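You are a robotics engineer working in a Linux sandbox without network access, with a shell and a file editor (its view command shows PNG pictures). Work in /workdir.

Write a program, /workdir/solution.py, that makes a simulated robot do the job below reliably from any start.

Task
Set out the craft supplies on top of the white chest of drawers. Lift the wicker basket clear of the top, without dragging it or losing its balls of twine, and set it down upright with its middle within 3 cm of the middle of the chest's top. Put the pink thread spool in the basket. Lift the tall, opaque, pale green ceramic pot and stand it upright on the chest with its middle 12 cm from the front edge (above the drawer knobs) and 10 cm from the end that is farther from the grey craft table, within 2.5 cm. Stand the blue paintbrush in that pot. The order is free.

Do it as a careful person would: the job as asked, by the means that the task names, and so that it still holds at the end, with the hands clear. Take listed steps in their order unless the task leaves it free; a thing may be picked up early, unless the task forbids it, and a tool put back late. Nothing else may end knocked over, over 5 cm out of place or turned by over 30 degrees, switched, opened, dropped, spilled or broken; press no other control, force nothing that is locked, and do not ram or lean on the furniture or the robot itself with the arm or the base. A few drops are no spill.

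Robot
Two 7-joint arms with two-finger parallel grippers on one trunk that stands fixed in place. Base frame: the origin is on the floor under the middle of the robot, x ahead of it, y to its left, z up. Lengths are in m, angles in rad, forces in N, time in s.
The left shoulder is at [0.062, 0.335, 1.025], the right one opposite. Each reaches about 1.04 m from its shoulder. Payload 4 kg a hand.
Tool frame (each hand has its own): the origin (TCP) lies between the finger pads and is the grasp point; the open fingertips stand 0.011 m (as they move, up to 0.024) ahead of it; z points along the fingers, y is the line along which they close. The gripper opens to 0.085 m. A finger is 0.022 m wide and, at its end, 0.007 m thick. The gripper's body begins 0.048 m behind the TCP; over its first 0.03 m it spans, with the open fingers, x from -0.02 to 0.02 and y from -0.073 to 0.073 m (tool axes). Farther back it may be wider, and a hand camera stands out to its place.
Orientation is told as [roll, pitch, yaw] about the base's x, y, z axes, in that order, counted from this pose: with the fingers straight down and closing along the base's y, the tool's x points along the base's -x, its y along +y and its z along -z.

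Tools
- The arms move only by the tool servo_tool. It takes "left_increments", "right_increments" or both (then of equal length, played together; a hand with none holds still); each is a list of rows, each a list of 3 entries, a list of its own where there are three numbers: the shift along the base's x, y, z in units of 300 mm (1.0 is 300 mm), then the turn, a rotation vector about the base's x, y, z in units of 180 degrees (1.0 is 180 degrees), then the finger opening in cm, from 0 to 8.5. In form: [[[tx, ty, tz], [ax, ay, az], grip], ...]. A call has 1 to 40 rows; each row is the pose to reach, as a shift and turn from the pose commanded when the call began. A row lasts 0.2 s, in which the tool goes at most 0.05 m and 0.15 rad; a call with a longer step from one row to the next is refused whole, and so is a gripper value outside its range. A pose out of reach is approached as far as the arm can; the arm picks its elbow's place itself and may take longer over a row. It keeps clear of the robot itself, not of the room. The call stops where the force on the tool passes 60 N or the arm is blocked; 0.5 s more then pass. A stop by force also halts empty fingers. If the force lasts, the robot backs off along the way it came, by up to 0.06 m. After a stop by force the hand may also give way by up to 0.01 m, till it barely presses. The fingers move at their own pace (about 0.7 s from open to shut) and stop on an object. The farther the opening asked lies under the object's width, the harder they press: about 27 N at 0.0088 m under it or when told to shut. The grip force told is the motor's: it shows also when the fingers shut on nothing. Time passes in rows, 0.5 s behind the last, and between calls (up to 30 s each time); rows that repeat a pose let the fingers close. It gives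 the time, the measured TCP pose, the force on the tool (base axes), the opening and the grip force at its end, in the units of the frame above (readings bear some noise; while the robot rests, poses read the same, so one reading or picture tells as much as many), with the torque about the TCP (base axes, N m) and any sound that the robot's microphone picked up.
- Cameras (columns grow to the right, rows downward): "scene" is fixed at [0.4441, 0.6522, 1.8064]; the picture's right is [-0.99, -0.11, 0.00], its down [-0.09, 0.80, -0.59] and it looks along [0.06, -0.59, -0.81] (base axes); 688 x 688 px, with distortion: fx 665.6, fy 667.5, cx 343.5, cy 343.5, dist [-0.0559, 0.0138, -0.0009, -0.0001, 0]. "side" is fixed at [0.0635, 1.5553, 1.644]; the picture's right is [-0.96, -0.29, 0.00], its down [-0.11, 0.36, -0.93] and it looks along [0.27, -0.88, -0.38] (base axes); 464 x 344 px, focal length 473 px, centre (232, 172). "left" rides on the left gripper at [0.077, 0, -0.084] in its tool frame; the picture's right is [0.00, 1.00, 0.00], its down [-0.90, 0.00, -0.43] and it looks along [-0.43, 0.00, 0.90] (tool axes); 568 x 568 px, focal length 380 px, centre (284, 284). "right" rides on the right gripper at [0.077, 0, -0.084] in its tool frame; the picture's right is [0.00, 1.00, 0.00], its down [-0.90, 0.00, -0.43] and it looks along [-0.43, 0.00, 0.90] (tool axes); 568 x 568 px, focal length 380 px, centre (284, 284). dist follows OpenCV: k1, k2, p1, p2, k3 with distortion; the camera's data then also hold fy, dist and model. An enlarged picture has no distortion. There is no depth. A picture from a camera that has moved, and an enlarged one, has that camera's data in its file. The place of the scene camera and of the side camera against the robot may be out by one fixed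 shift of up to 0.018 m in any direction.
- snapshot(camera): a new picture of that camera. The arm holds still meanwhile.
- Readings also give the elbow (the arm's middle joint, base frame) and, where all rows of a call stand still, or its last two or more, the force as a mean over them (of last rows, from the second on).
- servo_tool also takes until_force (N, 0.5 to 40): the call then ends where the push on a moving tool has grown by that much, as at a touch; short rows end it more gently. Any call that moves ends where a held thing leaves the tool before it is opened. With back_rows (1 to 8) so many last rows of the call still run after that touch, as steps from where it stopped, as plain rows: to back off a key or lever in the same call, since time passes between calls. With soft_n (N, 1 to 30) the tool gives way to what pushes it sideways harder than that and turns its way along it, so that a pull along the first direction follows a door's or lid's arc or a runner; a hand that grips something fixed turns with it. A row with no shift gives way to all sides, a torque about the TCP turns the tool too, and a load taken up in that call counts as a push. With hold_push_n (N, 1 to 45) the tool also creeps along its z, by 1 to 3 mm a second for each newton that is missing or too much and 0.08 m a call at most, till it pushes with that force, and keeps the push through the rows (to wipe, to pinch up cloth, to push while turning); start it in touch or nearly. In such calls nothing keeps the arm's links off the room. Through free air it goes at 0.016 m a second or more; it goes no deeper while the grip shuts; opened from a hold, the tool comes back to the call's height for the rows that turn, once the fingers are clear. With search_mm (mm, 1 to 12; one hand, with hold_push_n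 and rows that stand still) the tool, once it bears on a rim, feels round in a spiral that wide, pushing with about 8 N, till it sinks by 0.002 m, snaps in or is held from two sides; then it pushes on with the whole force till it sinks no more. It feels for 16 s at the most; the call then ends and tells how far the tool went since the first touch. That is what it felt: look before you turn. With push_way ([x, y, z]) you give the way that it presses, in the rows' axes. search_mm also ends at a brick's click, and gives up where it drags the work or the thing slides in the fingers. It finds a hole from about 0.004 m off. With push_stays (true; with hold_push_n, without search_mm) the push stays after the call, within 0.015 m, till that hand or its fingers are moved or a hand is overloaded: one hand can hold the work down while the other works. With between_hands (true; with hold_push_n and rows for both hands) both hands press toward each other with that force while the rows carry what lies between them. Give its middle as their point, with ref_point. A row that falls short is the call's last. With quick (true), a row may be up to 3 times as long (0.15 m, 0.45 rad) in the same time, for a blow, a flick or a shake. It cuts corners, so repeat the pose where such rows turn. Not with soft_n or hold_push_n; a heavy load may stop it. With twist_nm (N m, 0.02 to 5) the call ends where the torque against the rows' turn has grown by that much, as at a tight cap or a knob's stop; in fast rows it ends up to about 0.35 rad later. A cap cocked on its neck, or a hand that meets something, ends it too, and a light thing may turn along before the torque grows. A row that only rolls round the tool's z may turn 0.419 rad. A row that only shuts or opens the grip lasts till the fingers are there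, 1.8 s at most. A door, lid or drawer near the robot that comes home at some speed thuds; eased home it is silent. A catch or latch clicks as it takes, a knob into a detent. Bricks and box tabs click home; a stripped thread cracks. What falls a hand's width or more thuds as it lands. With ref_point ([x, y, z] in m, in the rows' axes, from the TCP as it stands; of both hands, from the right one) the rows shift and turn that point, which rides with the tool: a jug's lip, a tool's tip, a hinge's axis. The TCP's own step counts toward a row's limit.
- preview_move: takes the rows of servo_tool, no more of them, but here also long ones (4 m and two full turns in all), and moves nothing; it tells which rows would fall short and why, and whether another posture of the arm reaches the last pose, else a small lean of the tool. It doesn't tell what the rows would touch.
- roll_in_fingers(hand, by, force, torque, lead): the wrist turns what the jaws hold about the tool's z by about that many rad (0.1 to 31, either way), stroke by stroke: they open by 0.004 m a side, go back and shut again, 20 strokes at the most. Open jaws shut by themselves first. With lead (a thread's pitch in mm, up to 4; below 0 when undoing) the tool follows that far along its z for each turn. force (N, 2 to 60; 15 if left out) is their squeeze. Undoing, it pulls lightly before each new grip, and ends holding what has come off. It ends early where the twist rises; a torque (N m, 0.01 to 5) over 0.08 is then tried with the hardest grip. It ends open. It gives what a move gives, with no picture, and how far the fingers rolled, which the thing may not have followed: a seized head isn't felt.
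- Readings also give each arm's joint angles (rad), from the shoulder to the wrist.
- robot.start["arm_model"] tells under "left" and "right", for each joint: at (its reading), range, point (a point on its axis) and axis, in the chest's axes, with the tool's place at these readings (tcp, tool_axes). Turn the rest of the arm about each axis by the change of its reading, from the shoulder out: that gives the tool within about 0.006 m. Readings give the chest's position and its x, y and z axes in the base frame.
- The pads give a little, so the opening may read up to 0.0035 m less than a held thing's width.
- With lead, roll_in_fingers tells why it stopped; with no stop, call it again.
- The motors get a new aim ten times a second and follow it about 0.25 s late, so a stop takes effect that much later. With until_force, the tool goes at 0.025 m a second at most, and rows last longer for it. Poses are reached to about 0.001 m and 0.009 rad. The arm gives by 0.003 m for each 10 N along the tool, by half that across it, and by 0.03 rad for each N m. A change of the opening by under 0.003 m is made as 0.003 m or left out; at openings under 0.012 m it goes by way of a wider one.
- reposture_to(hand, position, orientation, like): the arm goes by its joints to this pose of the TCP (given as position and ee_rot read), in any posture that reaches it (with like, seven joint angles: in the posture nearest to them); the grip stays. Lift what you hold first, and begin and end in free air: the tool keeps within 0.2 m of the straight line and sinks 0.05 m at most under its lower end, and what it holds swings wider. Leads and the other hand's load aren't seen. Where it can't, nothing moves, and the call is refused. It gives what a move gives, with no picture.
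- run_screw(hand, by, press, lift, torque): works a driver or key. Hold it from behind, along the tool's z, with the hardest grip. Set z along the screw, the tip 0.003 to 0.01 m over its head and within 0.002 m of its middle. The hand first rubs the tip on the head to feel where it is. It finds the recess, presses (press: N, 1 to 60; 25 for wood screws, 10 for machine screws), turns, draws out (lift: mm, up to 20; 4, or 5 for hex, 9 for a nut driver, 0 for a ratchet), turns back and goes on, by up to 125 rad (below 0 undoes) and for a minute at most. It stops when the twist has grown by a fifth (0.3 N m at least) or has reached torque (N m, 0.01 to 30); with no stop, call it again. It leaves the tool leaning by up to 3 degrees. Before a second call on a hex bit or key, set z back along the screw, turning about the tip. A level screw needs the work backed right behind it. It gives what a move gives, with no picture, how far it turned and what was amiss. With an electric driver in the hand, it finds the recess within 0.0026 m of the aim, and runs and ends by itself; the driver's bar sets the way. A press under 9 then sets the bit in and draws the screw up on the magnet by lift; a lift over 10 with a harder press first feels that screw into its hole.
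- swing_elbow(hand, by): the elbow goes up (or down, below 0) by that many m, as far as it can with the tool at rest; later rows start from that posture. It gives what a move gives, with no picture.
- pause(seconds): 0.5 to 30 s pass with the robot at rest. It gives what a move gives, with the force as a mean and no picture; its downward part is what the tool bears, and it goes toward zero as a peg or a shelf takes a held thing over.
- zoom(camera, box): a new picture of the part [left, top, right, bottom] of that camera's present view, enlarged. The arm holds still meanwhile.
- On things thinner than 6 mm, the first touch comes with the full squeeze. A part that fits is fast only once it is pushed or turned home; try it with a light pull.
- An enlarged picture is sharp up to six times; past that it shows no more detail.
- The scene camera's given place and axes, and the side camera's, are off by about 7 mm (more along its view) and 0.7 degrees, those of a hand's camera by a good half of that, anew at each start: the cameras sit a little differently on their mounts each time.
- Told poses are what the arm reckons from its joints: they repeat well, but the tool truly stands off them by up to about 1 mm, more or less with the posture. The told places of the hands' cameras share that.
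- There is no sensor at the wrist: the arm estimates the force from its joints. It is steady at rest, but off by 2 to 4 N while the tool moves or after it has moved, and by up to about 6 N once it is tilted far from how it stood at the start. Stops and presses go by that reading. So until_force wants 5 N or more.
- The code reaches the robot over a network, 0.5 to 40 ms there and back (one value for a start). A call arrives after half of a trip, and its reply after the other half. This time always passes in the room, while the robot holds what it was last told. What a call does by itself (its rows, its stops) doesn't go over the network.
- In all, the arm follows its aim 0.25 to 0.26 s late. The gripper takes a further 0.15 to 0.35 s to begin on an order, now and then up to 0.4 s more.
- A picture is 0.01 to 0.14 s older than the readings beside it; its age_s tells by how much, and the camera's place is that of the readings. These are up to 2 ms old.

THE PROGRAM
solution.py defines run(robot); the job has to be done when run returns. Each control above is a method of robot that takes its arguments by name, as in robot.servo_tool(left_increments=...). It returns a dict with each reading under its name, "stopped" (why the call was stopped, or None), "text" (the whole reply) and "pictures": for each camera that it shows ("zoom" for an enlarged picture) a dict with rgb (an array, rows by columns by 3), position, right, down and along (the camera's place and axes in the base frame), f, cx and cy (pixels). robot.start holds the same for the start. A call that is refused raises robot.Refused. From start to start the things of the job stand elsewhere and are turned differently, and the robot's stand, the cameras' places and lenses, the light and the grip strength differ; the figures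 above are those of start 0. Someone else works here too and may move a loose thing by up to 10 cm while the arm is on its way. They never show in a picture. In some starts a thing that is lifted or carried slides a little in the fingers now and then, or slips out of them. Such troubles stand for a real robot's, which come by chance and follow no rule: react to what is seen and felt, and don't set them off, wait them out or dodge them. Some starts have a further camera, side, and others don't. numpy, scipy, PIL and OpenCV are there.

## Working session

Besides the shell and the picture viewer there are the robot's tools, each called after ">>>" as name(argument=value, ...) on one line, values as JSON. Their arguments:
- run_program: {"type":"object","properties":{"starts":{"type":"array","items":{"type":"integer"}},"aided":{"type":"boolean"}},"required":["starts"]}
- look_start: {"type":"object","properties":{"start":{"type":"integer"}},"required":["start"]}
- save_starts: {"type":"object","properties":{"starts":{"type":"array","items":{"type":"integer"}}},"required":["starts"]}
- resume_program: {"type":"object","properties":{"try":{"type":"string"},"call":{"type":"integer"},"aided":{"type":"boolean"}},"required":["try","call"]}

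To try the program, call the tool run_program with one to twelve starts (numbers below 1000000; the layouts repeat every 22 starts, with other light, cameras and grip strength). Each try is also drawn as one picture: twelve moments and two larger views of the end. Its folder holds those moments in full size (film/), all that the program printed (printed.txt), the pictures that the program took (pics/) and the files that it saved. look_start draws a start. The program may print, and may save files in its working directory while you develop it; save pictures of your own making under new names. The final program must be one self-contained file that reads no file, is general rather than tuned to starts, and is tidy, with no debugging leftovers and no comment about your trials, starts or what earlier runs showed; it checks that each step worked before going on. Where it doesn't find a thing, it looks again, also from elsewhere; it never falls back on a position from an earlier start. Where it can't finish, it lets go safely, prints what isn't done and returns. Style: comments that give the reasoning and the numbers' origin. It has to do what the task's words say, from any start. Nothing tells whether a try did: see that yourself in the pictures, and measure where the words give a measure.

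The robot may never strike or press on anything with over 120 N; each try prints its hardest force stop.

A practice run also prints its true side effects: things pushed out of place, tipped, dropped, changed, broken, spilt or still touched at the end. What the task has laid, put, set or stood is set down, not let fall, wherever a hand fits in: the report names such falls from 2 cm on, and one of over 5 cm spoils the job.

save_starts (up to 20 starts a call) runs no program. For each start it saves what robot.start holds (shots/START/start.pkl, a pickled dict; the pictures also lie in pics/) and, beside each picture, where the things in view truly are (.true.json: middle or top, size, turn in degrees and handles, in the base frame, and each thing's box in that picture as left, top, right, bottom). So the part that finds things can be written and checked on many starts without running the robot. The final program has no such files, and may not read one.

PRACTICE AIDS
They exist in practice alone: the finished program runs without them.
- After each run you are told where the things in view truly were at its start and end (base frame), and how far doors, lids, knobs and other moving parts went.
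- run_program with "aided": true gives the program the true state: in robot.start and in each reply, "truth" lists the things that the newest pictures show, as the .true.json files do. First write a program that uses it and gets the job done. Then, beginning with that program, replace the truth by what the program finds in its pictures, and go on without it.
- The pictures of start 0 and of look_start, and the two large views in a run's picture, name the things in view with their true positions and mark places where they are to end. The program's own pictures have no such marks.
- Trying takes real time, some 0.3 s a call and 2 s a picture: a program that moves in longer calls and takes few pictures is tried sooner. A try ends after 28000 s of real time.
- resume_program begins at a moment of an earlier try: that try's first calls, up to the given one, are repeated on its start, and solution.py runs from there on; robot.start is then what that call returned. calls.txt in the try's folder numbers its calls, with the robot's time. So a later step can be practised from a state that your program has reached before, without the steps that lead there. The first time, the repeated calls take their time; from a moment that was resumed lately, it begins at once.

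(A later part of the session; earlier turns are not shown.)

View /workdir/runs/006_start0/film.png

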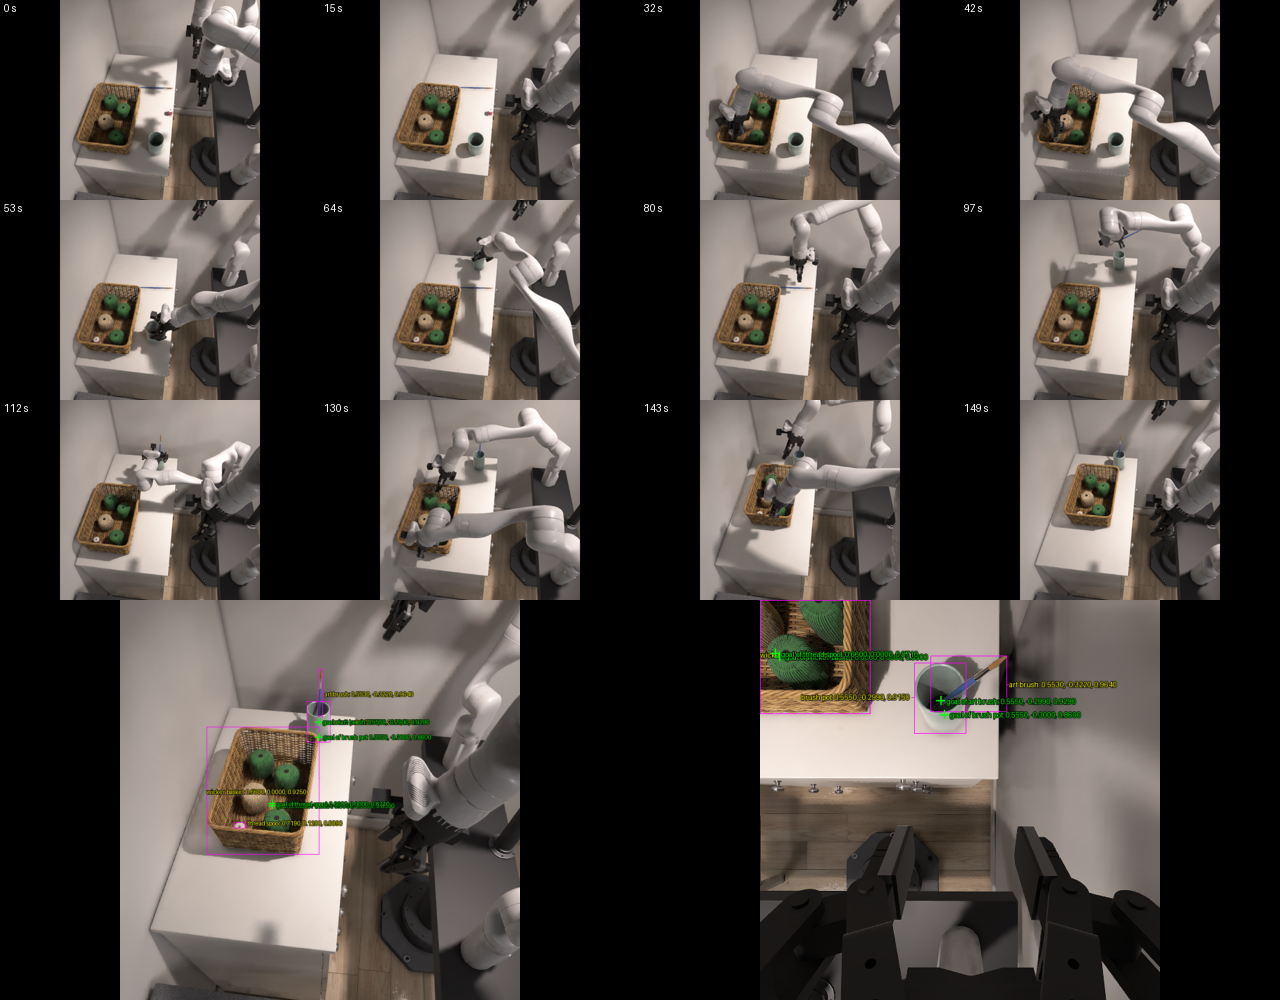

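>>> run_program(starts=[1,2,3,4,5,6,7,8,9,10,11], aided=true)

```text
start 1: the program ran to its end; ended at 90 s after 47 calls; force stops 0; side effects: none; picture: runs/007_start1/film.png
truly, at the start (base frame, m): wicker basket middle [0.84, 0.265, 0.925], turned -90.0 degrees; chest of drawers top top [0.76, 0.0, 0.86], turned -90.0 degrees; thread spool middle [0.571, 0.131, 0.881], turned -180.0 degrees; brush pot middle [0.613, 0.299, 0.915], turned 92.0 degrees; art brush middle [0.599, -0.295, 0.865], turned -89.0 degrees
truly, at the end (base frame, m): wicker basket middle [0.76, -0.002, 0.925], turned -90.0 degrees; chest of drawers top top [0.76, 0.0, 0.86], turned -90.0 degrees; thread spool middle [0.571, 0.131, 0.881], turned -180.0 degrees; brush pot middle [0.654, -0.3, 0.915], turned 47.0 degrees; art brush middle [0.599, -0.295, 0.865], turned -89.0 degrees
truly, parts that move: top chest drawer slides from 0 (shut) to 343 (open) mm: 0 at the start, 0 to 0 on the way, 0 at the end; wide daylight lamp switch turns from -14 (shut) to 14 (open) degrees: 14 at the start, 14 to 14 on the way, 14 at the end
SETBACK put_spool_in_basket no way to take the spool
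SETBACK put_spool_in_basket no way to take the spool
SETBACK stand_brush no way to take the brush
SETBACK stand_brush no way to take the brush

start 2: the program ran to its end; ended at 129 s after 57 calls; force stops 0; side effects: none; picture: runs/007_start2/film.png
truly, at the start (base frame, m): wicker basket middle [0.79, 0.261, 0.925], turned -90.0 degrees; chest of drawers top top [0.71, 0.0, 0.86], turned -90.0 degrees; thread spool middle [0.536, 0.156, 0.881], turned 57.0 degrees; brush pot middle [0.566, 0.264, 0.915], turned -176.0 degrees; art brush middle [0.56, -0.176, 0.865], turned 177.0 degrees
truly, at the end (base frame, m): wicker basket middle [0.71, -0.001, 0.925], turned -90.0 degrees; chest of drawers top top [0.71, 0.0, 0.86], turned -90.0 degrees; thread spool middle [0.536, 0.156, 0.881], turned 57.0 degrees; brush pot middle [0.605, -0.302, 0.915], turned 134.0 degrees; art brush middle [0.603, -0.325, 0.963], turned -90.0 degrees
truly, parts that move: top chest drawer slides from 0 (shut) to 343 (open) mm: 0 at the start, 0 to 0 on the way, 0 at the end; second chest drawer slides from 0 (shut) to 343 (open) mm: 0 at the start, 0 to 0 on the way, 0 at the end; wide daylight lamp switch turns from -14 (shut) to 14 (open) degrees: 14 at the start, 14 to 14 on the way, 14 at the end
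SETBACK put_spool_in_basket no way to take the spool
SETBACK put_spool_in_basket no way to take the spool

start 3: the program ran to its end; ended at 140 s after 67 calls; force stops 0; side effects: none; picture: runs/007_start3/film.png
truly, at the start (base frame, m): wicker basket middle [0.79, 0.234, 0.925], turned -90.0 degrees; chest of drawers top top [0.71, 0.0, 0.86], turned -90.0 degrees; thread spool middle [0.561, 0.235, 0.881], turned 63.0 degrees; brush pot middle [0.551, 0.345, 0.915], turned -173.0 degrees; art brush middle [0.561, -0.146, 0.865], turned -31.0 degrees
truly, at the end (base frame, m): wicker basket middle [0.711, 0.001, 0.925], turned -90.0 degrees; chest of drawers top top [0.71, 0.0, 0.86], turned -90.0 degrees; thread spool middle [0.561, 0.235, 0.881], turned 63.0 degrees; brush pot middle [0.604, -0.3, 0.915], turned 139.0 degrees; art brush middle [0.613, -0.321, 0.963], turned -62.0 degrees
truly, parts that move: top chest drawer slides from 0 (shut) to 343 (open) mm: 0 at the start, 0 to 0 on the way, 0 at the end; wide daylight lamp switch turns from -14 (shut) to 14 (open) degrees: 14 at the start, 14 to 14 on the way, 14 at the end; second chest drawer slides from 0 (shut) to 343 (open) mm: 0 at the start, 0 to 0 on the way, 0 at the end
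SETBACK put_spool_in_basket no way to take the spool
SETBACK put_spool_in_basket no way to take the spool
SETBACK stand_brush the fingers did not close on the brush

start 4: the program ran to its end; ended at 137 s after 63 calls; force stops 0; side effects: none; picture: runs/007_start4/film.png
truly, at the start (base frame, m): wicker basket middle [0.84, 0.242, 0.925], turned -90.0 degrees; chest of drawers top top [0.76, 0.0, 0.86], turned -90.0 degrees; thread spool middle [0.588, 0.217, 0.881], turned -68.0 degrees; brush pot middle [0.59, 0.329, 0.915], turned -126.0 degrees; art brush middle [0.648, -0.113, 0.865], turned -146.0 degrees
truly, at the end (base frame, m): wicker basket middle [0.758, -0.002, 0.93], turned -90.0 degrees; chest of drawers top top [0.76, 0.0, 0.86], turned -90.0 degrees; thread spool middle [0.588, 0.217, 0.881], turned -68.0 degrees; brush pot middle [0.655, -0.301, 0.915], turned -173.0 degrees; art brush middle [0.673, -0.052, 0.865], turned -151.0 degrees
truly, parts that move: top chest drawer slides from 0 (shut) to 343 (open) mm: 0 at the start, 0 to 0 on the way, 0 at the end; second chest drawer slides from 0 (shut) to 343 (open) mm: 0 at the start, 0 to 0 on the way, 0 at the end; wide daylight lamp switch turns from -14 (shut) to 14 (open) degrees: 14 at the start, 14 to 14 on the way, 14 at the end
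SETBACK put_spool_in_basket no way to take the spool
SETBACK put_spool_in_basket no way to take the spool
SETBACK stand_brush no way for the brush
SETBACK stand_brush the fingers did not close on the brush

start 5: the program ran to its end; ended at 114 s after 56 calls; force stops 0; side effects: none; picture: runs/007_start5/film.png
truly, at the start (base frame, m): wicker basket middle [0.79, 0.251, 0.925], turned -90.0 degrees; chest of drawers top top [0.71, 0.0, 0.86], turned -90.0 degrees; thread spool middle [0.623, 0.24, 0.881], turned 170.0 degrees; brush pot middle [0.547, 0.306, 0.915], turned -3.0 degrees; art brush middle [0.526, -0.091, 0.865], turned 60.0 degrees
truly, at the end (base frame, m): wicker basket middle [0.71, -0.001, 0.925], turned -90.0 degrees; chest of drawers top top [0.71, 0.0, 0.86], turned -90.0 degrees; thread spool middle [0.617, 0.239, 0.881], turned 169.0 degrees; brush pot middle [0.604, -0.302, 0.915], turned -48.0 degrees; art brush middle [0.617, -0.321, 0.964], turned -58.0 degrees
truly, parts that move: top chest drawer slides from 0 (shut) to 343 (open) mm: 0 at the start, 0 to 0 on the way, 0 at the end; second chest drawer slides from 0 (shut) to 343 (open) mm: 0 at the start, 0 to 0 on the way, 0 at the end; wide daylight lamp switch turns from -14 (shut) to 14 (open) degrees: 14 at the start, 14 to 14 on the way, 14 at the end
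SETBACK put_spool_in_basket no way to take the spool
SETBACK put_spool_in_basket no way to take the spool

start 6: the program ran to its end; ended at 155 s after 55 calls; force stops 0; side effects: none; picture: runs/007_start6/film.png
truly, at the start (base frame, m): wicker basket middle [0.74, 0.172, 0.925], turned -90.0 degrees; chest of drawers top top [0.66, 0.0, 0.86], turned -90.0 degrees; thread spool middle [0.466, 0.059, 0.881], turned 175.0 degrees; brush pot middle [0.564, 0.288, 0.915], turned -1.0 degrees; art brush middle [0.644, -0.146, 0.865], turned -74.0 degrees
truly, at the end (base frame, m): wicker basket middle [0.66, 0.0, 0.929], turned -90.0 degrees; thread spool middle [0.72, 0.12, 0.891], turned -141.0 degrees; brush pot middle [0.554, -0.301, 0.915], turned -48.0 degrees; art brush middle [0.644, -0.147, 0.865], turned -74.0 degrees
truly, parts that move: top chest drawer slides from 0 (shut) to 343 (open) mm: 0 at the start, 0 to 0 on the way, 0 at the end; second chest drawer slides from 0 (shut) to 343 (open) mm: 0 at the start, 0 to 0 on the way, 0 at the end; wide daylight lamp switch turns from -14 (shut) to 14 (open) degrees: 14 at the start, 14 to 14 on the way, 14 at the end
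SETBACK stand_brush no way to take the brush
SETBACK stand_brush no way to take the brush

start 7: the program ran to its end; ended at 122 s after 57 calls; force stops 0; side effects: none; picture: runs/007_start7/film.png
truly, at the start (base frame, m): wicker basket middle [0.84, 0.16, 0.925], turned -90.0 degrees; chest of drawers top top [0.76, 0.0, 0.86], turned -90.0 degrees; thread spool middle [0.571, 0.005, 0.881], turned 68.0 degrees; brush pot middle [0.591, 0.294, 0.915], turned -19.0 degrees; art brush middle [0.603, -0.209, 0.865], turned 170.0 degrees
truly, at the end (base frame, m): wicker basket middle [0.76, 0.0, 0.925], turned -90.0 degrees; chest of drawers top top [0.76, 0.0, 0.86], turned -90.0 degrees; thread spool middle [0.571, 0.005, 0.881], turned 68.0 degrees; brush pot middle [0.655, -0.3, 0.915], turned -64.0 degrees; art brush middle [0.664, -0.321, 0.963], turned -60.0 degrees
truly, parts that move: top chest drawer slides from 0 (shut) to 343 (open) mm: 0 at the start, 0 to 0 on the way, 0 at the end; second chest drawer slides from 0 (shut) to 343 (open) mm: 0 at the start, 0 to 0 on the way, 0 at the end; wide daylight lamp switch turns from -14 (shut) to 14 (open) degrees: 14 at the start, 14 to 14 on the way, 14 at the end
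SETBACK put_spool_in_basket no way to take the spool
SETBACK put_spool_in_basket no way to take the spool

start 8: the program ran to its end; ended at 115 s after 56 calls; force stops 0; side effects: none; picture: runs/007_start8/film.png
truly, at the start (base frame, m): wicker basket middle [0.79, 0.171, 0.925], turned -90.0 degrees; chest of drawers top top [0.71, 0.0, 0.86], turned -90.0 degrees; thread spool middle [0.55, 0.082, 0.881], turned 82.0 degrees; brush pot middle [0.566, 0.313, 0.915], turned -127.0 degrees; art brush middle [0.553, -0.205, 0.865], turned -18.0 degrees
truly, at the end (base frame, m): wicker basket middle [0.71, -0.001, 0.925], turned -90.0 degrees; chest of drawers top top [0.71, 0.0, 0.86], turned -90.0 degrees; thread spool middle [0.55, 0.082, 0.881], turned 82.0 degrees; brush pot middle [0.606, -0.3, 0.915], turned -171.0 degrees; art brush middle [0.616, -0.32, 0.964], turned -59.0 degrees
truly, parts that move: top chest drawer slides from 0 (shut) to 343 (open) mm: 0 at the start, 0 to 0 on the way, 0 at the end; second chest drawer slides from 0 (shut) to 343 (open) mm: 0 at the start, 0 to 0 on the way, 0 at the end; wide daylight lamp switch turns from -14 (shut) to 14 (open) degrees: 14 at the start, 14 to 14 on the way, 14 at the end
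SETBACK put_spool_in_basket no way to take the spool
SETBACK put_spool_in_basket no way to take the spool

start 9: the program crashed; ended at 125 s after 54 calls; force stops 0; side effects: none; picture: runs/007_start9/film.png
truly, at the start (base frame, m): wicker basket middle [0.84, 0.263, 0.925], turned -90.0 degrees; chest of drawers top top [0.76, 0.0, 0.86], turned -90.0 degrees; thread spool middle [0.557, 0.206, 0.881], turned 67.0 degrees; brush pot middle [0.591, 0.306, 0.915], turned -167.0 degrees; art brush middle [0.602, 0.03, 0.865], turned -31.0 degrees
truly, at the end (base frame, m): wicker basket middle [0.761, 0.0, 0.925], turned -90.0 degrees; chest of drawers top top [0.76, 0.0, 0.86], turned -90.0 degrees; thread spool middle [0.557, 0.206, 0.881], turned 67.0 degrees; brush pot middle [0.655, -0.3, 0.915], turned 148.0 degrees; art brush middle [0.668, -0.32, 0.963], turned -61.0 degrees; ball of twine middle [0.721, 0.1, 0.903], turned -90.0 degrees; ball of twine middle [0.72, -0.06, 0.903], turned -10.0 degrees; ball of twine middle [0.805, -0.11, 0.903], turned 30.0 degrees; ball of twine middle [0.801, 0.02, 0.903], turned -50.0 degrees; top chest drawer middle [0.694, 0.0, 0.732], slid to 0.0 (shut 0.0, open 0.343)
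truly, parts that move: top chest drawer slides from 0 (shut) to 343 (open) mm: 0 at the start, 0 to 0 on the way, 0 at the end; second chest drawer slides from 0 (shut) to 343 (open) mm: 0 at the start, 0 to 0 on the way, 0 at the end; wide daylight lamp switch turns from -14 (shut) to 14 (open) degrees: 14 at the start, 14 to 14 on the way, 14 at the end
SETBACK put_spool_in_basket no way to take the spool
SETBACK put_spool_in_basket no way to take the spool
Traceback (most recent call last):
  File "solution.py", line 797, in run
    job.park("left"); job.park("right")
    ~~~~~~~~^^^^^^^^
  File "solution.py", line 431, in park
    self.travel(hand, goal)
    ~~~~~~~~~~~^^^^^^^^^^^^
  File "solution.py", line 419, in travel
    raise Setback(f"no free way for the {hand} hand")
<run_path>.Setback: no free way for the left hand

start 10: the program ran to its end; ended at 129 s after 57 calls; force stops 0; side effects: none; picture: runs/007_start10/film.png
truly, at the start (base frame, m): wicker basket middle [0.79, 0.24, 0.925], turned -90.0 degrees; chest of drawers top top [0.71, 0.0, 0.86], turned -90.0 degrees; thread spool middle [0.531, 0.0, 0.881], turned -162.0 degrees; brush pot middle [0.595, 0.361, 0.915], turned -180.0 degrees; art brush middle [0.553, -0.172, 0.865], turned 165.0 degrees
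truly, at the end (base frame, m): wicker basket middle [0.71, -0.001, 0.925], turned -90.0 degrees; chest of drawers top top [0.71, 0.0, 0.86], turned -90.0 degrees; thread spool middle [0.531, 0.0, 0.881], turned -162.0 degrees; brush pot middle [0.604, -0.301, 0.915], turned 135.0 degrees; art brush middle [0.602, -0.324, 0.963], turned -93.0 degrees
truly, parts that move: wide daylight lamp switch turns from -14 (shut) to 14 (open) degrees: 14 at the start, 14 to 14 on the way, 14 at the end; top chest drawer slides from 0 (shut) to 343 (open) mm: 0 at the start, 0 to 0 on the way, 0 at the end; second chest drawer slides from 0 (shut) to 343 (open) mm: 0 at the start, 0 to 0 on the way, 0 at the end
SETBACK put_spool_in_basket no way to take the spool
SETBACK put_spool_in_basket no way to take the spool

start 11: the program ran to its end; ended at 133 s after 68 calls; force stops 0; side effects: none; picture: runs/007_start11/film.png
truly, at the start (base frame, m): wicker basket middle [0.79, 0.265, 0.925], turned -90.0 degrees; chest of drawers top top [0.71, 0.0, 0.86], turned -90.0 degrees; thread spool middle [0.497, 0.234, 0.881], turned -176.0 degrees; brush pot middle [0.585, 0.336, 0.915], turned 133.0 degrees; art brush middle [0.575, -0.128, 0.865], turned -46.0 degrees
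truly, at the end (base frame, m): wicker basket middle [0.711, -0.001, 0.925], turned -90.0 degrees; chest of drawers top top [0.71, 0.0, 0.86], turned -90.0 degrees; thread spool middle [0.497, 0.234, 0.881], turned -176.0 degrees; brush pot middle [0.605, -0.299, 0.915], turned 72.0 degrees; art brush middle [0.619, -0.318, 0.963], turned -62.0 degrees
truly, parts that move: top chest drawer slides from 0 (shut) to 343 (open) mm: 0 at the start, 0 to 0 on the way, 0 at the end; wide daylight lamp switch turns from -14 (shut) to 14 (open) degrees: 14 at the start, 14 to 14 on the way, 14 at the end; second chest drawer slides from 0 (shut) to 343 (open) mm: 0 at the start, 0 to 0 on the way, 0 at the end
SETBACK put_spool_in_basket no way to take the spool
SETBACK put_spool_in_basket no way to take the spool
SETBACK stand_pot the fingers did not close on the pot
```

```bash
cd /workdir && grep -H -E "MOVED|SETBACK" runs/007_start*/log.txt | cut -c1-220; echo; cat runs/007_start4/log.txt | cut -c1-400
```

```text
runs/007_start1/log.txt:[15.3] SETBACK put_spool_in_basket no way to take the spool time: 15.3
runs/007_start1/log.txt:[16.9] SETBACK put_spool_in_basket no way to take the spool ition: [0.37, 0.3294, 1.2398]
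runs/007_start1/log.txt:[21.6] MOVED brush [ 0.599 -0.295  0.865] [0.57  0.644 0.765] 0.0 0
runs/007_start1/log.txt:[41.4] MOVED brush [0.57  0.644 0.765] [ 0.599 -0.295  0.865] -89.0 0
runs/007_start1/log.txt:[41.4] SETBACK stand_brush no way to take the brush time: 41.4
runs/007_start1/log.txt:[49.8] SETBACK stand_brush no way to take the brush time: 49.8
runs/007_start1/log.txt:[60.4] MOVED brush [ 0.599 -0.295  0.865] [0.57  0.644 0.765] 0.0 0
runs/007_start1/log.txt:[82.7] MOVED brush [0.57  0.644 0.765] [ 0.599 -0.295  0.865] -89.0 0
runs/007_start10/log.txt:[15.2] SETBACK put_spool_in_basket no way to take the spool time: 15.2
runs/007_start10/log.txt:[18.3] SETBACK put_spool_in_basket no way to take the spool , 0.3302, 1.2401]
runs/007_start10/log.txt:[25.2] MOVED brush [ 0.553 -0.172  0.865] [0.52  0.644 0.765] 0.0 0
runs/007_start10/log.txt:[44.8] MOVED brush [0.52  0.644 0.765] [ 0.553 -0.172  0.865] 165.0 0
runs/007_start10/log.txt:[89.6] MOVED brush [ 0.6042 -0.3229  0.9736] [ 0.602 -0.324  0.963] -93.0 59
runs/007_start11/log.txt:[15.2] SETBACK put_spool_in_basket no way to take the spool time: 15.2
runs/007_start11/log.txt:[18.2] SETBACK put_spool_in_basket no way to take the spool .3699, 0.3303, 1.2398]
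runs/007_start11/log.txt:[32.3] SETBACK stand_pot the fingers did not close on the pot time: 32.3
runs/007_start11/log.txt:[39.8] MOVED pot [0.585 0.336 0.915] [0.581 0.308 0.915] 117.0 0
runs/007_start11/log.txt:[95.3] MOVED brush [ 0.6155 -0.3185  0.9727] [ 0.619 -0.318  0.963] -62.0 60
runs/007_start2/log.txt:[15.2] SETBACK put_spool_in_basket no way to take the spool time: 15.2
runs/007_start2/log.txt:[18.0] SETBACK put_spool_in_basket no way to take the spool ion: [0.37, 0.3301, 1.2401]
runs/007_start2/log.txt:[88.9] MOVED brush [ 0.6057 -0.3238  0.9726] [ 0.603 -0.325  0.963] -90.0 60
runs/007_start3/log.txt:[15.3] SETBACK put_spool_in_basket no way to take the spool time: 15.3
runs/007_start3/log.txt:[18.0] SETBACK put_spool_in_basket no way to take the spool 01, 0.3299, 1.2396]
runs/007_start3/log.txt:[60.3] SETBACK stand_brush the fingers did not close on the brush time: 60.3
runs/007_start3/log.txt:[67.8] MOVED brush [ 0.561 -0.146  0.865] [ 0.607 -0.127  0.865] -27.0 0
runs/007_start3/log.txt:[102.0] MOVED brush [ 0.6145 -0.3188  0.9729] [ 0.613 -0.321  0.963] -62.0 60
runs/007_start4/log.txt:[15.2] SETBACK put_spool_in_basket no way to take the spool time: 15.2
runs/007_start4/log.txt:[16.7] SETBACK put_spool_in_basket no way to take the spool n: [0.3696, 0.3303, 1.2403]
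runs/007_start4/log.txt:[21.6] MOVED brush [ 0.648 -0.113  0.865] [0.57  0.644 0.765] 0.0 0
runs/007_start4/log.txt:[41.5] MOVED brush [0.57  0.644 0.765] [ 0.648 -0.113  0.865] -146.0 0
runs/007_start4/log.txt:[64.4] SETBACK stand_brush no way for the brush time: 64.4
runs/007_start4/log.txt:[92.3] SETBACK stand_brush the fingers did not close on the brush time: 92.3
runs/007_start4/log.txt:[99.7] MOVED brush [ 0.648 -0.113  0.865] [ 0.678 -0.051  0.865] -151.0 36
runs/007_start4/log.txt:[109.0] MOVED brush [ 0.678 -0.051  0.865] [0.57  0.644 0.765] 0.0 0
runs/007_start4/log.txt:[109.0] MOVED brush [0.57  0.644 0.765] [0.57  0.7   0.765] 0.0 0
runs/007_start4/log.txt:[129.2] MOVED brush [0.57  0.7   0.765] [ 0.673 -0.052  0.865] -151.0 35
runs/007_start5/log.txt:[15.1] SETBACK put_spool_in_basket no way to take the spool time: 15.1
runs/007_start5/log.txt:[16.9] SETBACK put_spool_in_basket no way to take the spool , 0.3303, 1.2399]
runs/007_start5/log.txt:[77.5] MOVED brush [ 0.6151 -0.3214  0.9733] [ 0.617 -0.321  0.964] -58.0 60
runs/007_start6/log.txt:[45.3] MOVED brush [ 0.644 -0.146  0.865] [0.47  0.644 0.765] 0.0 0
runs/007_start6/log.txt:[64.8] MOVED brush [0.47  0.644 0.765] [ 0.644 -0.146  0.865] -74.0 0
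runs/007_start6/log.txt:[64.8] SETBACK stand_brush no way to take the brush time: 64.8
runs/007_start6/log.txt:[94.5] SETBACK stand_brush no way to take the brush time: 94.5
runs/007_start6/log.txt:[148.7] MOVED spool [0.8   0.293 0.889] [0.72  0.12  0.891] -141.0 2
runs/007_start7/log.txt:[15.2] SETBACK put_spool_in_basket no way to take the spool time: 15.2
runs/007_start7/log.txt:[16.8] SETBACK put_spool_in_basket no way to take the spool tion: [0.3701, 0.3299, 1.24]
runs/007_start7/log.txt:[85.1] MOVED brush [ 0.6662 -0.3179  0.9729] [ 0.664 -0.321  0.963] -60.0 62
runs/007_start8/log.txt:[15.2] SETBACK put_spool_in_basket no way to take the spool time: 15.2
runs/007_start8/log.txt:[17.2] SETBACK put_spool_in_basket no way to take the spool 99, 0.3302, 1.2398]
runs/007_start8/log.txt:[76.9] MOVED brush [ 0.6161 -0.3182  0.974 ] [ 0.616 -0.32   0.964] -59.0 60
runs/007_start9/log.txt:[15.1] SETBACK put_spool_in_basket no way to take the spool time: 15.1
runs/007_start9/log.txt:[16.9] SETBACK put_spool_in_basket no way to take the spool [0.3701, 0.3301, 1.2404]
runs/007_start9/log.txt:[21.4] MOVED brush [0.602 0.03  0.865] [0.57  0.644 0.765] 0.0 0
runs/007_start9/log.txt:[40.7] MOVED brush [0.57  0.644 0.765] [0.602 0.03  0.865] -31.0 0
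runs/007_start9/log.txt:[88.2] MOVED brush [ 0.6653 -0.3181  0.9733] [ 0.668 -0.32   0.963] -61.0 60
runs/007_start9/log.txt:[103.8] MOVED brush [ 0.668 -0.32   0.963] [0.57  0.644 0.765] 0.0 0
runs/007_start9/log.txt:[125.0] MOVED brush [0.57  0.644 0.765] [ 0.668 -0.32   0.963] -61.0 60

[15.2] spool grasp -0.0020763548474577904 left [  0. -30.   0.]
[15.2] SETBACK put_spool_in_basket no way to take the spool time: 15.2
left_position: [0.3696, 0.3303, 1.2403]
left_ee_rot: [-0.003, 0.438, 3.138]
left_wrist_force: [3.2, -0.5, -1.4]
left_moment: [0.03, 0.33, -0.05]
left_gripper_width: 0.0853
left_grasp_force: 0.0
left_joint angles: [0.899, -0.38, 0.459, 1.576, 0.347, 1.501, -0.384]
left_elbow: [-0.0309, 0.454, 1.4169]
right_position: [0.3704, -0.3298, 1.2403]
right_ee_rot: [0.0, 0.433, -3.142]
right_wrist_force: [-1.4, -0.1, 0.7]
right_moment: [-0.09, -0.21, -0.1]
right_gripper_width: 0.0853
right_grasp_force: 0.1
right_joint angles: [0.089, -0.291, 0.054, 1.56, 0.03, 1.438, -0.03]
right_elbow: [-0.0599, -0.346, 1.4279]
right joints allow a turn about the tool's z of: [4.014, -4.014]
chest position: [0.0, -0.0001, 1.0249]
chest axes: [[1.0, 0.0, 0.0], [0.0, 1.0, 0.0], [0.0, 0.0, 1.0]]
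[15.2] snap scene [('wicker basket', [0.84, 0.242, 0.925], -90.0, 0), ('thread spool', [0.588, 0.217, 0.881], -68.0, 0), ('brush pot', [0.59, 0.329, 0.915], -126.0, 0), ('art brush', [0.648, -0.113, 0.865], -146.0, 0)]
[16.7] snap scene [('wicker basket', [0.84, 0.242, 0.925], -90.0, 0), ('thread spool', [0.588, 0.217, 0.881], -68.0, 0), ('brush pot', [0.59, 0.329, 0.915], -126.0, 0), ('art brush', [0.648, -0.113, 0.865], -146.0, 0)]
[16.7] spool grasp -0.0020763548474577904 left [  0. -30.   0.]
[16.7] SETBACK put_spool_in_basket no way to take the spool n: [0.3696, 0.3303, 1.2403]
left_ee_rot: [-0.003, 0.438, 3.138]
left_wrist_force: [3.3, -0.6, -1.5]
left_mean force: [3.1, -0.49, -1.45]
left_moment: [0.03, 0.34, -0.06]
left_gripper_width: 0.0853
left_grasp_force: 0.1
left_joint angles: [0.899, -0.38, 0.459, 1.576, 0.347, 1.501, -0.384]
left_elbow: [-0.0309, 0.454, 1.4169]
right_position: [0.3704, -0.3297, 1.2402]
right_ee_rot: [0.0, 0.433, -3.14]
right_wrist_force: [-1.3, 0.0, 0.7]
right_mean force: [-1.29, 0.04, 0.77]
right_moment: [-0.1, -0.21, -0.11]
right_gripper_width: 0.0853
right_grasp_force: 0.1
right_joint angles: [0.089, -0.291, 0.054, 1.56, 0.03, 1.438, -0.03]
right_elbow: [-0.059, -0.3459, 1.428]
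left joints allow a turn about the tool's z of: [4.014, -3.142]
right joints allow a turn about the tool's z of: [4.014, -4.014]
chest position: [0.0, -0.0001, 1.0249]
chest axes: [[1.0, 0.0, 0.0], [0.0, 1.0, 0.0], [0.0, 0.0, 1.0]]
[16.7] snap scene [('wicker basket', [0.84, 0.242, 0.925], -90.0, 0), ('thread spool', [0.588, 0.217, 0.881], -68.0, 0), ('brush pot', [0.59, 0.329, 0.915], -126.0, 0), ('art brush', [0.648, -0.113, 0.865], -146.0, 0)]
[18.3] snap scene [('wicker basket', [0.84, 0.242, 0.925], -90.0, 0), ('thread spool', [0.588, 0.217, 0.881], -68.0, 0), ('brush pot', [0.59, 0.329, 0.915], -126.0, 0), ('art brush', [0.648, -0.113, 0.865], -146.0, 0)]
[18.3] pot grasp 0.02498131700797732 left [  0. -40.   0.]
[21.6] snap left [('wicker basket', [0.84, 0.242, 0.925], -90.0, 0), ('thread spool', [0.588, 0.217, 0.881], -68.0, 0), ('brush pot', [0.59, 0.329, 0.915], -126.0, 0), ('art brush', [0.648, -0.113, 0.865], -146.0, 0), ('art brush', [0.57, 0.644, 0.765], 0.0, 0)]
[21.6] MOVED brush [ 0.648 -0.113  0.865] [0.57  0.644 0.765] 0.0 0
[25.6] approach left -8.208615289075493e-05
[27.6] grip pot 0.0725 [0.5899 0.3289 0.9503]
[37.3] set down pot early by 0.004700000000000048 [2.9, -0.5, -1.7] 0.0719
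[41.5] snap scene [('wicker basket', [0.84, 0.242, 0.925], -90.0, 0), ('thread spool', [0.588, 0.217, 0.881], -68.0, 0), ('brush pot', [0.655, -0.301, 0.915], -173.0, 0), ('art brush', [0.648, -0.113, 0.865], -146.0, 0)]
[41.5] MOVED brush [0.57  0.644 0.765] [ 0.648 -0.113  0.865] -146.0 0
[41.5] brush way 0.01190011512139543 -119.99999999999999 [-42.3306 -80.0716 137.1471] 39 [0.5728 0.4321 0.1227 2.2243 2.1238 1.2643 0.119 ]
[56.1] snap right [('wicker basket', [0.84, 0.242, 0.925], -90.0, 0), ('thread spool', [0.588, 0.217, 0.881], -68.0, 0), ('brush pot', [0.655, -0.301, 0.915], -173.0, 0), ('art brush', [0.648, -0.113, 0.865], -146.0, 0)]
[60.5] approach left 0.004817805064569326
[62.7] grip brush 0.0093 [ 0.6209 -0.1318  0.8859]
[64.4] snap right [('wicker basket', [0.84, 0.242, 0.925], -90.0, 0), ('thread spool', [0.588, 0.217, 0.881], -68.0, 0), ('brush pot', [0.655, -0.301, 0.915], -173.0, 0), ('art brush', [0.648, -0.113, 0.905], -146.0, 0)]
[64.4] SETBACK stand_brush no way for the brush time: 64.4
left_position: [0.3698, 0.3292, 1.24]
left_ee_rot: [0.002, 0.438, 3.137]
left_wrist_force: [2.6, -0.8, -0.3]
left_moment: [0.05, 0.22, 0.06]
left_gripper_width: 0.0853
left_grasp_force: 0.0
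left_joint angles: [1.319, -0.485, 0.581, 1.58, 0.55, 1.611, -0.62]
left_elbow: [0.0181, 0.519, 1.3991]
right_position: [0.6206, -0.1314, 0.9261]
right_ee_rot: [0.0, -0.002, -2.552]
right_wrist_force: [-0.2, 0.8, 0.0]
right_moment: [-0.13, -0.11, -0.06]
right_gripper_width: 0.0093
right_grasp_force: 31.8
right_joint angles: [0.279, 0.78, -0.129, 1.084, 0.096, 1.285, 0.192]
right_elbow: [0.346, -0.254, 1.3241]
right joints allow a turn about the tool's z of: [3.665, -3.316]
chest position: [0.0, -0.0001, 1.0249]
chest axes: [[1.0, 0.0, 0.0], [0.0, 1.0, 0.0], [0.0, 0.0, 1.0]]
[64.4] snap scene [('wicker basket', [0.84, 0.242, 0.925], -90.0, 0), ('thread spool', [0.588, 0.217, 0.881], -68.0, 0), ('brush pot', [0.655, -0.301, 0.915], -173.0, 0), ('art brush', [0.648, -0.113, 0.905], -146.0, 0)]
[76.1] snap scene [('wicker basket', [0.84, 0.242, 0.925], -90.0, 0), ('thread spool', [0.588, 0.217, 0.881], -68.0, 0), ('brush pot', [0.655, -0.301, 0.915], -173.0, 0), ('art brush', [0.648, -0.113, 0.865], -146.0, 0)]
[76.1] brush way 0.01190011512139543 -119.99999999999999 [-42.3306 -80.0716 137.1471] 39 [0.565  0.432  0.1125 2.224  2.1239 1.2681 0.1215]
[85.4] snap right [('wicker basket', [0.84, 0.242, 0.925], -90.0, 0), ('thread spool', [0.588, 0.217, 0.881], -68.0, 0), ('brush pot', [0.655, -0.301, 0.915], -173.0, 0), ('art brush', [0.648, -0.113, 0.865], -146.0, 0)]
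[90.1] approach left 0.0050250573967638825
[92.3] grip brush 0.0 [ 0.621  -0.131   0.8858]
[92.3] SETBACK stand_brush the fingers did not close on the brush time: 92.3
left_position: [0.3698, 0.3293, 1.2399]
left_ee_rot: [0.002, 0.438, 3.137]
left_wrist_force: [3.1, -0.5, -1.0]
left_mean force: [3.07, -0.46, -1.01]
left_moment: [-0.01, 0.23, 0.02]
left_gripper_width: 0.0853
left_grasp_force: 0.0
left_joint angles: [1.319, -0.485, 0.581, 1.58, 0.548, 1.611, -0.62]
left_elbow: [0.0181, 0.519, 1.3991]
right_position: [0.621, -0.131, 0.8858]
right_ee_rot: [0.003, -0.002, -2.55]
right_wrist_force: [0.0, 0.0, 0.6]
right_mean force: [0.08, 0.03, 0.53]
right_moment: [-0.05, 0.15, 0.02]
right_gripper_width: 0.0
right_grasp_force: 26.1
right_joint angles: [0.276, 0.819, -0.133, 1.143, 0.108, 1.187, 0.182]
right_elbow: [0.3559, -0.2522, 1.3131]
right joints allow a turn about the tool's z of: [3.84, -3.316]
chest position: [0.0, -0.0001, 1.0249]
chest axes: [[1.0, 0.0, 0.0], [0.0, 1.0, 0.0], [0.0, 0.0, 1.0]]
[92.3] snap scene [('wicker basket', [0.84, 0.242, 0.925], -90.0, 0), ('thread spool', [0.588, 0.217, 0.881], -68.0, 0), ('brush pot', [0.655, -0.301, 0.915], -173.0, 0), ('art brush', [0.679, -0.054, 0.865], -149.0, 0)]
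[99.7] snap scene [('wicker basket', [0.84, 0.242, 0.925], -90.0, 0), ('thread spool', [0.588, 0.217, 0.881], -68.0, 0), ('brush pot', [0.655, -0.301, 0.915], -173.0, 0), ('art brush', [0.678, -0.051, 0.865], -151.0, 36)]
[99.7] MOVED brush [ 0.648 -0.113  0.865] [ 0.678 -0.051  0.865] -151.0 36
[99.7] basket 45.0 0.0 0.004030833773312169
[109.0] snap left [('wicker basket', [0.84, 0.242, 0.925], -90.0, 0), ('thread spool', [0.588, 0.217, 0.881], -68.0, 0), ('brush pot', [0.655, -0.301, 0.915], -173.0, 0), ('art brush', [0.678, -0.051, 0.865], -151.0, 36), ('art brush', [0.57, 0.644, 0.765], 0.0, 0), ('art brush', [0.57, 0.7, 0.765], 0.0, 0)]
[109.0] MOVED brush [ 0.678 -0.051  0.865] [0.57  0.644 0.765] 0.0 0
[109.0] MOVED brush [0.57  0.644 0.765] [0.57  0.7   0.765] 0.0 0
[112.4] approach left -0.0005882800879987198
[115.9] approach left 0.0005253573597582585
[117.8] grip [(0.0081, [3.2, 0.5, -0.2], [0.6, 0.5, 0.09]), (0.0081, [-0.4, -2.6, -0.4], [-0.45, -0.19, 0.03])]
[119.5] lift None [(0.0081, [5.1, 1.6, -7.1], [0.49, 0.22, 0.01]), (0.0081, [0.2, -2.3, -6.2], [-0.48, -0.17, -0.05])]
[119.5] snap scene [('wicker basket', [0.84, 0.243, 0.961], -90.0, 0), ('thread spool', [0.588, 0.217, 0.881], -68.0, 0), ('brush pot', [0.655, -0.301, 0.915], -173.0, 0), ('art brush', [0.678, -0.051, 0.865], -151.0, 36), ('art brush', [0.57, 0.644, 0.765], 0.0, 0)]
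[123.5] carry None [(0.0081, [4.1, 4.5, -5.3], [0.14, 0.48, -0.28]), (0.0081, [-1.4, -4.0, -3.3], [-0.43, -0.16, -0.02])]
[126.1] down 0.005599999999999949 [(0.0081, [4.6, 0.8, -1.7], [0.29, 0.24, 0.06]), (0.0081, [-2.0, -0.6, -2.3], [-0.33, -0.33, -0.1])]
[129.2] snap scene [('wicker basket', [0.758, -0.002, 0.93], -90.0, 3), ('thread spool', [0.588, 0.217, 0.881], -68.0, 0), ('brush pot', [0.655, -0.301, 0.915], -173.0, 0), ('art brush', [0.673, -0.052, 0.865], -151.0, 35)]
[129.2] MOVED brush [0.57  0.7   0.765] [ 0.673 -0.052  0.865] -151.0 35
[136.8] snap scene [('wicker basket', [0.758, -0.002, 0.93], -90.0, 3), ('thread spool', [0.588, 0.217, 0.881], -68.0, 0), ('brush pot', [0.655, -0.301, 0.915], -173.0, 0), ('art brush', [0.673, -0.052, 0.865], -151.0, 35)]
```

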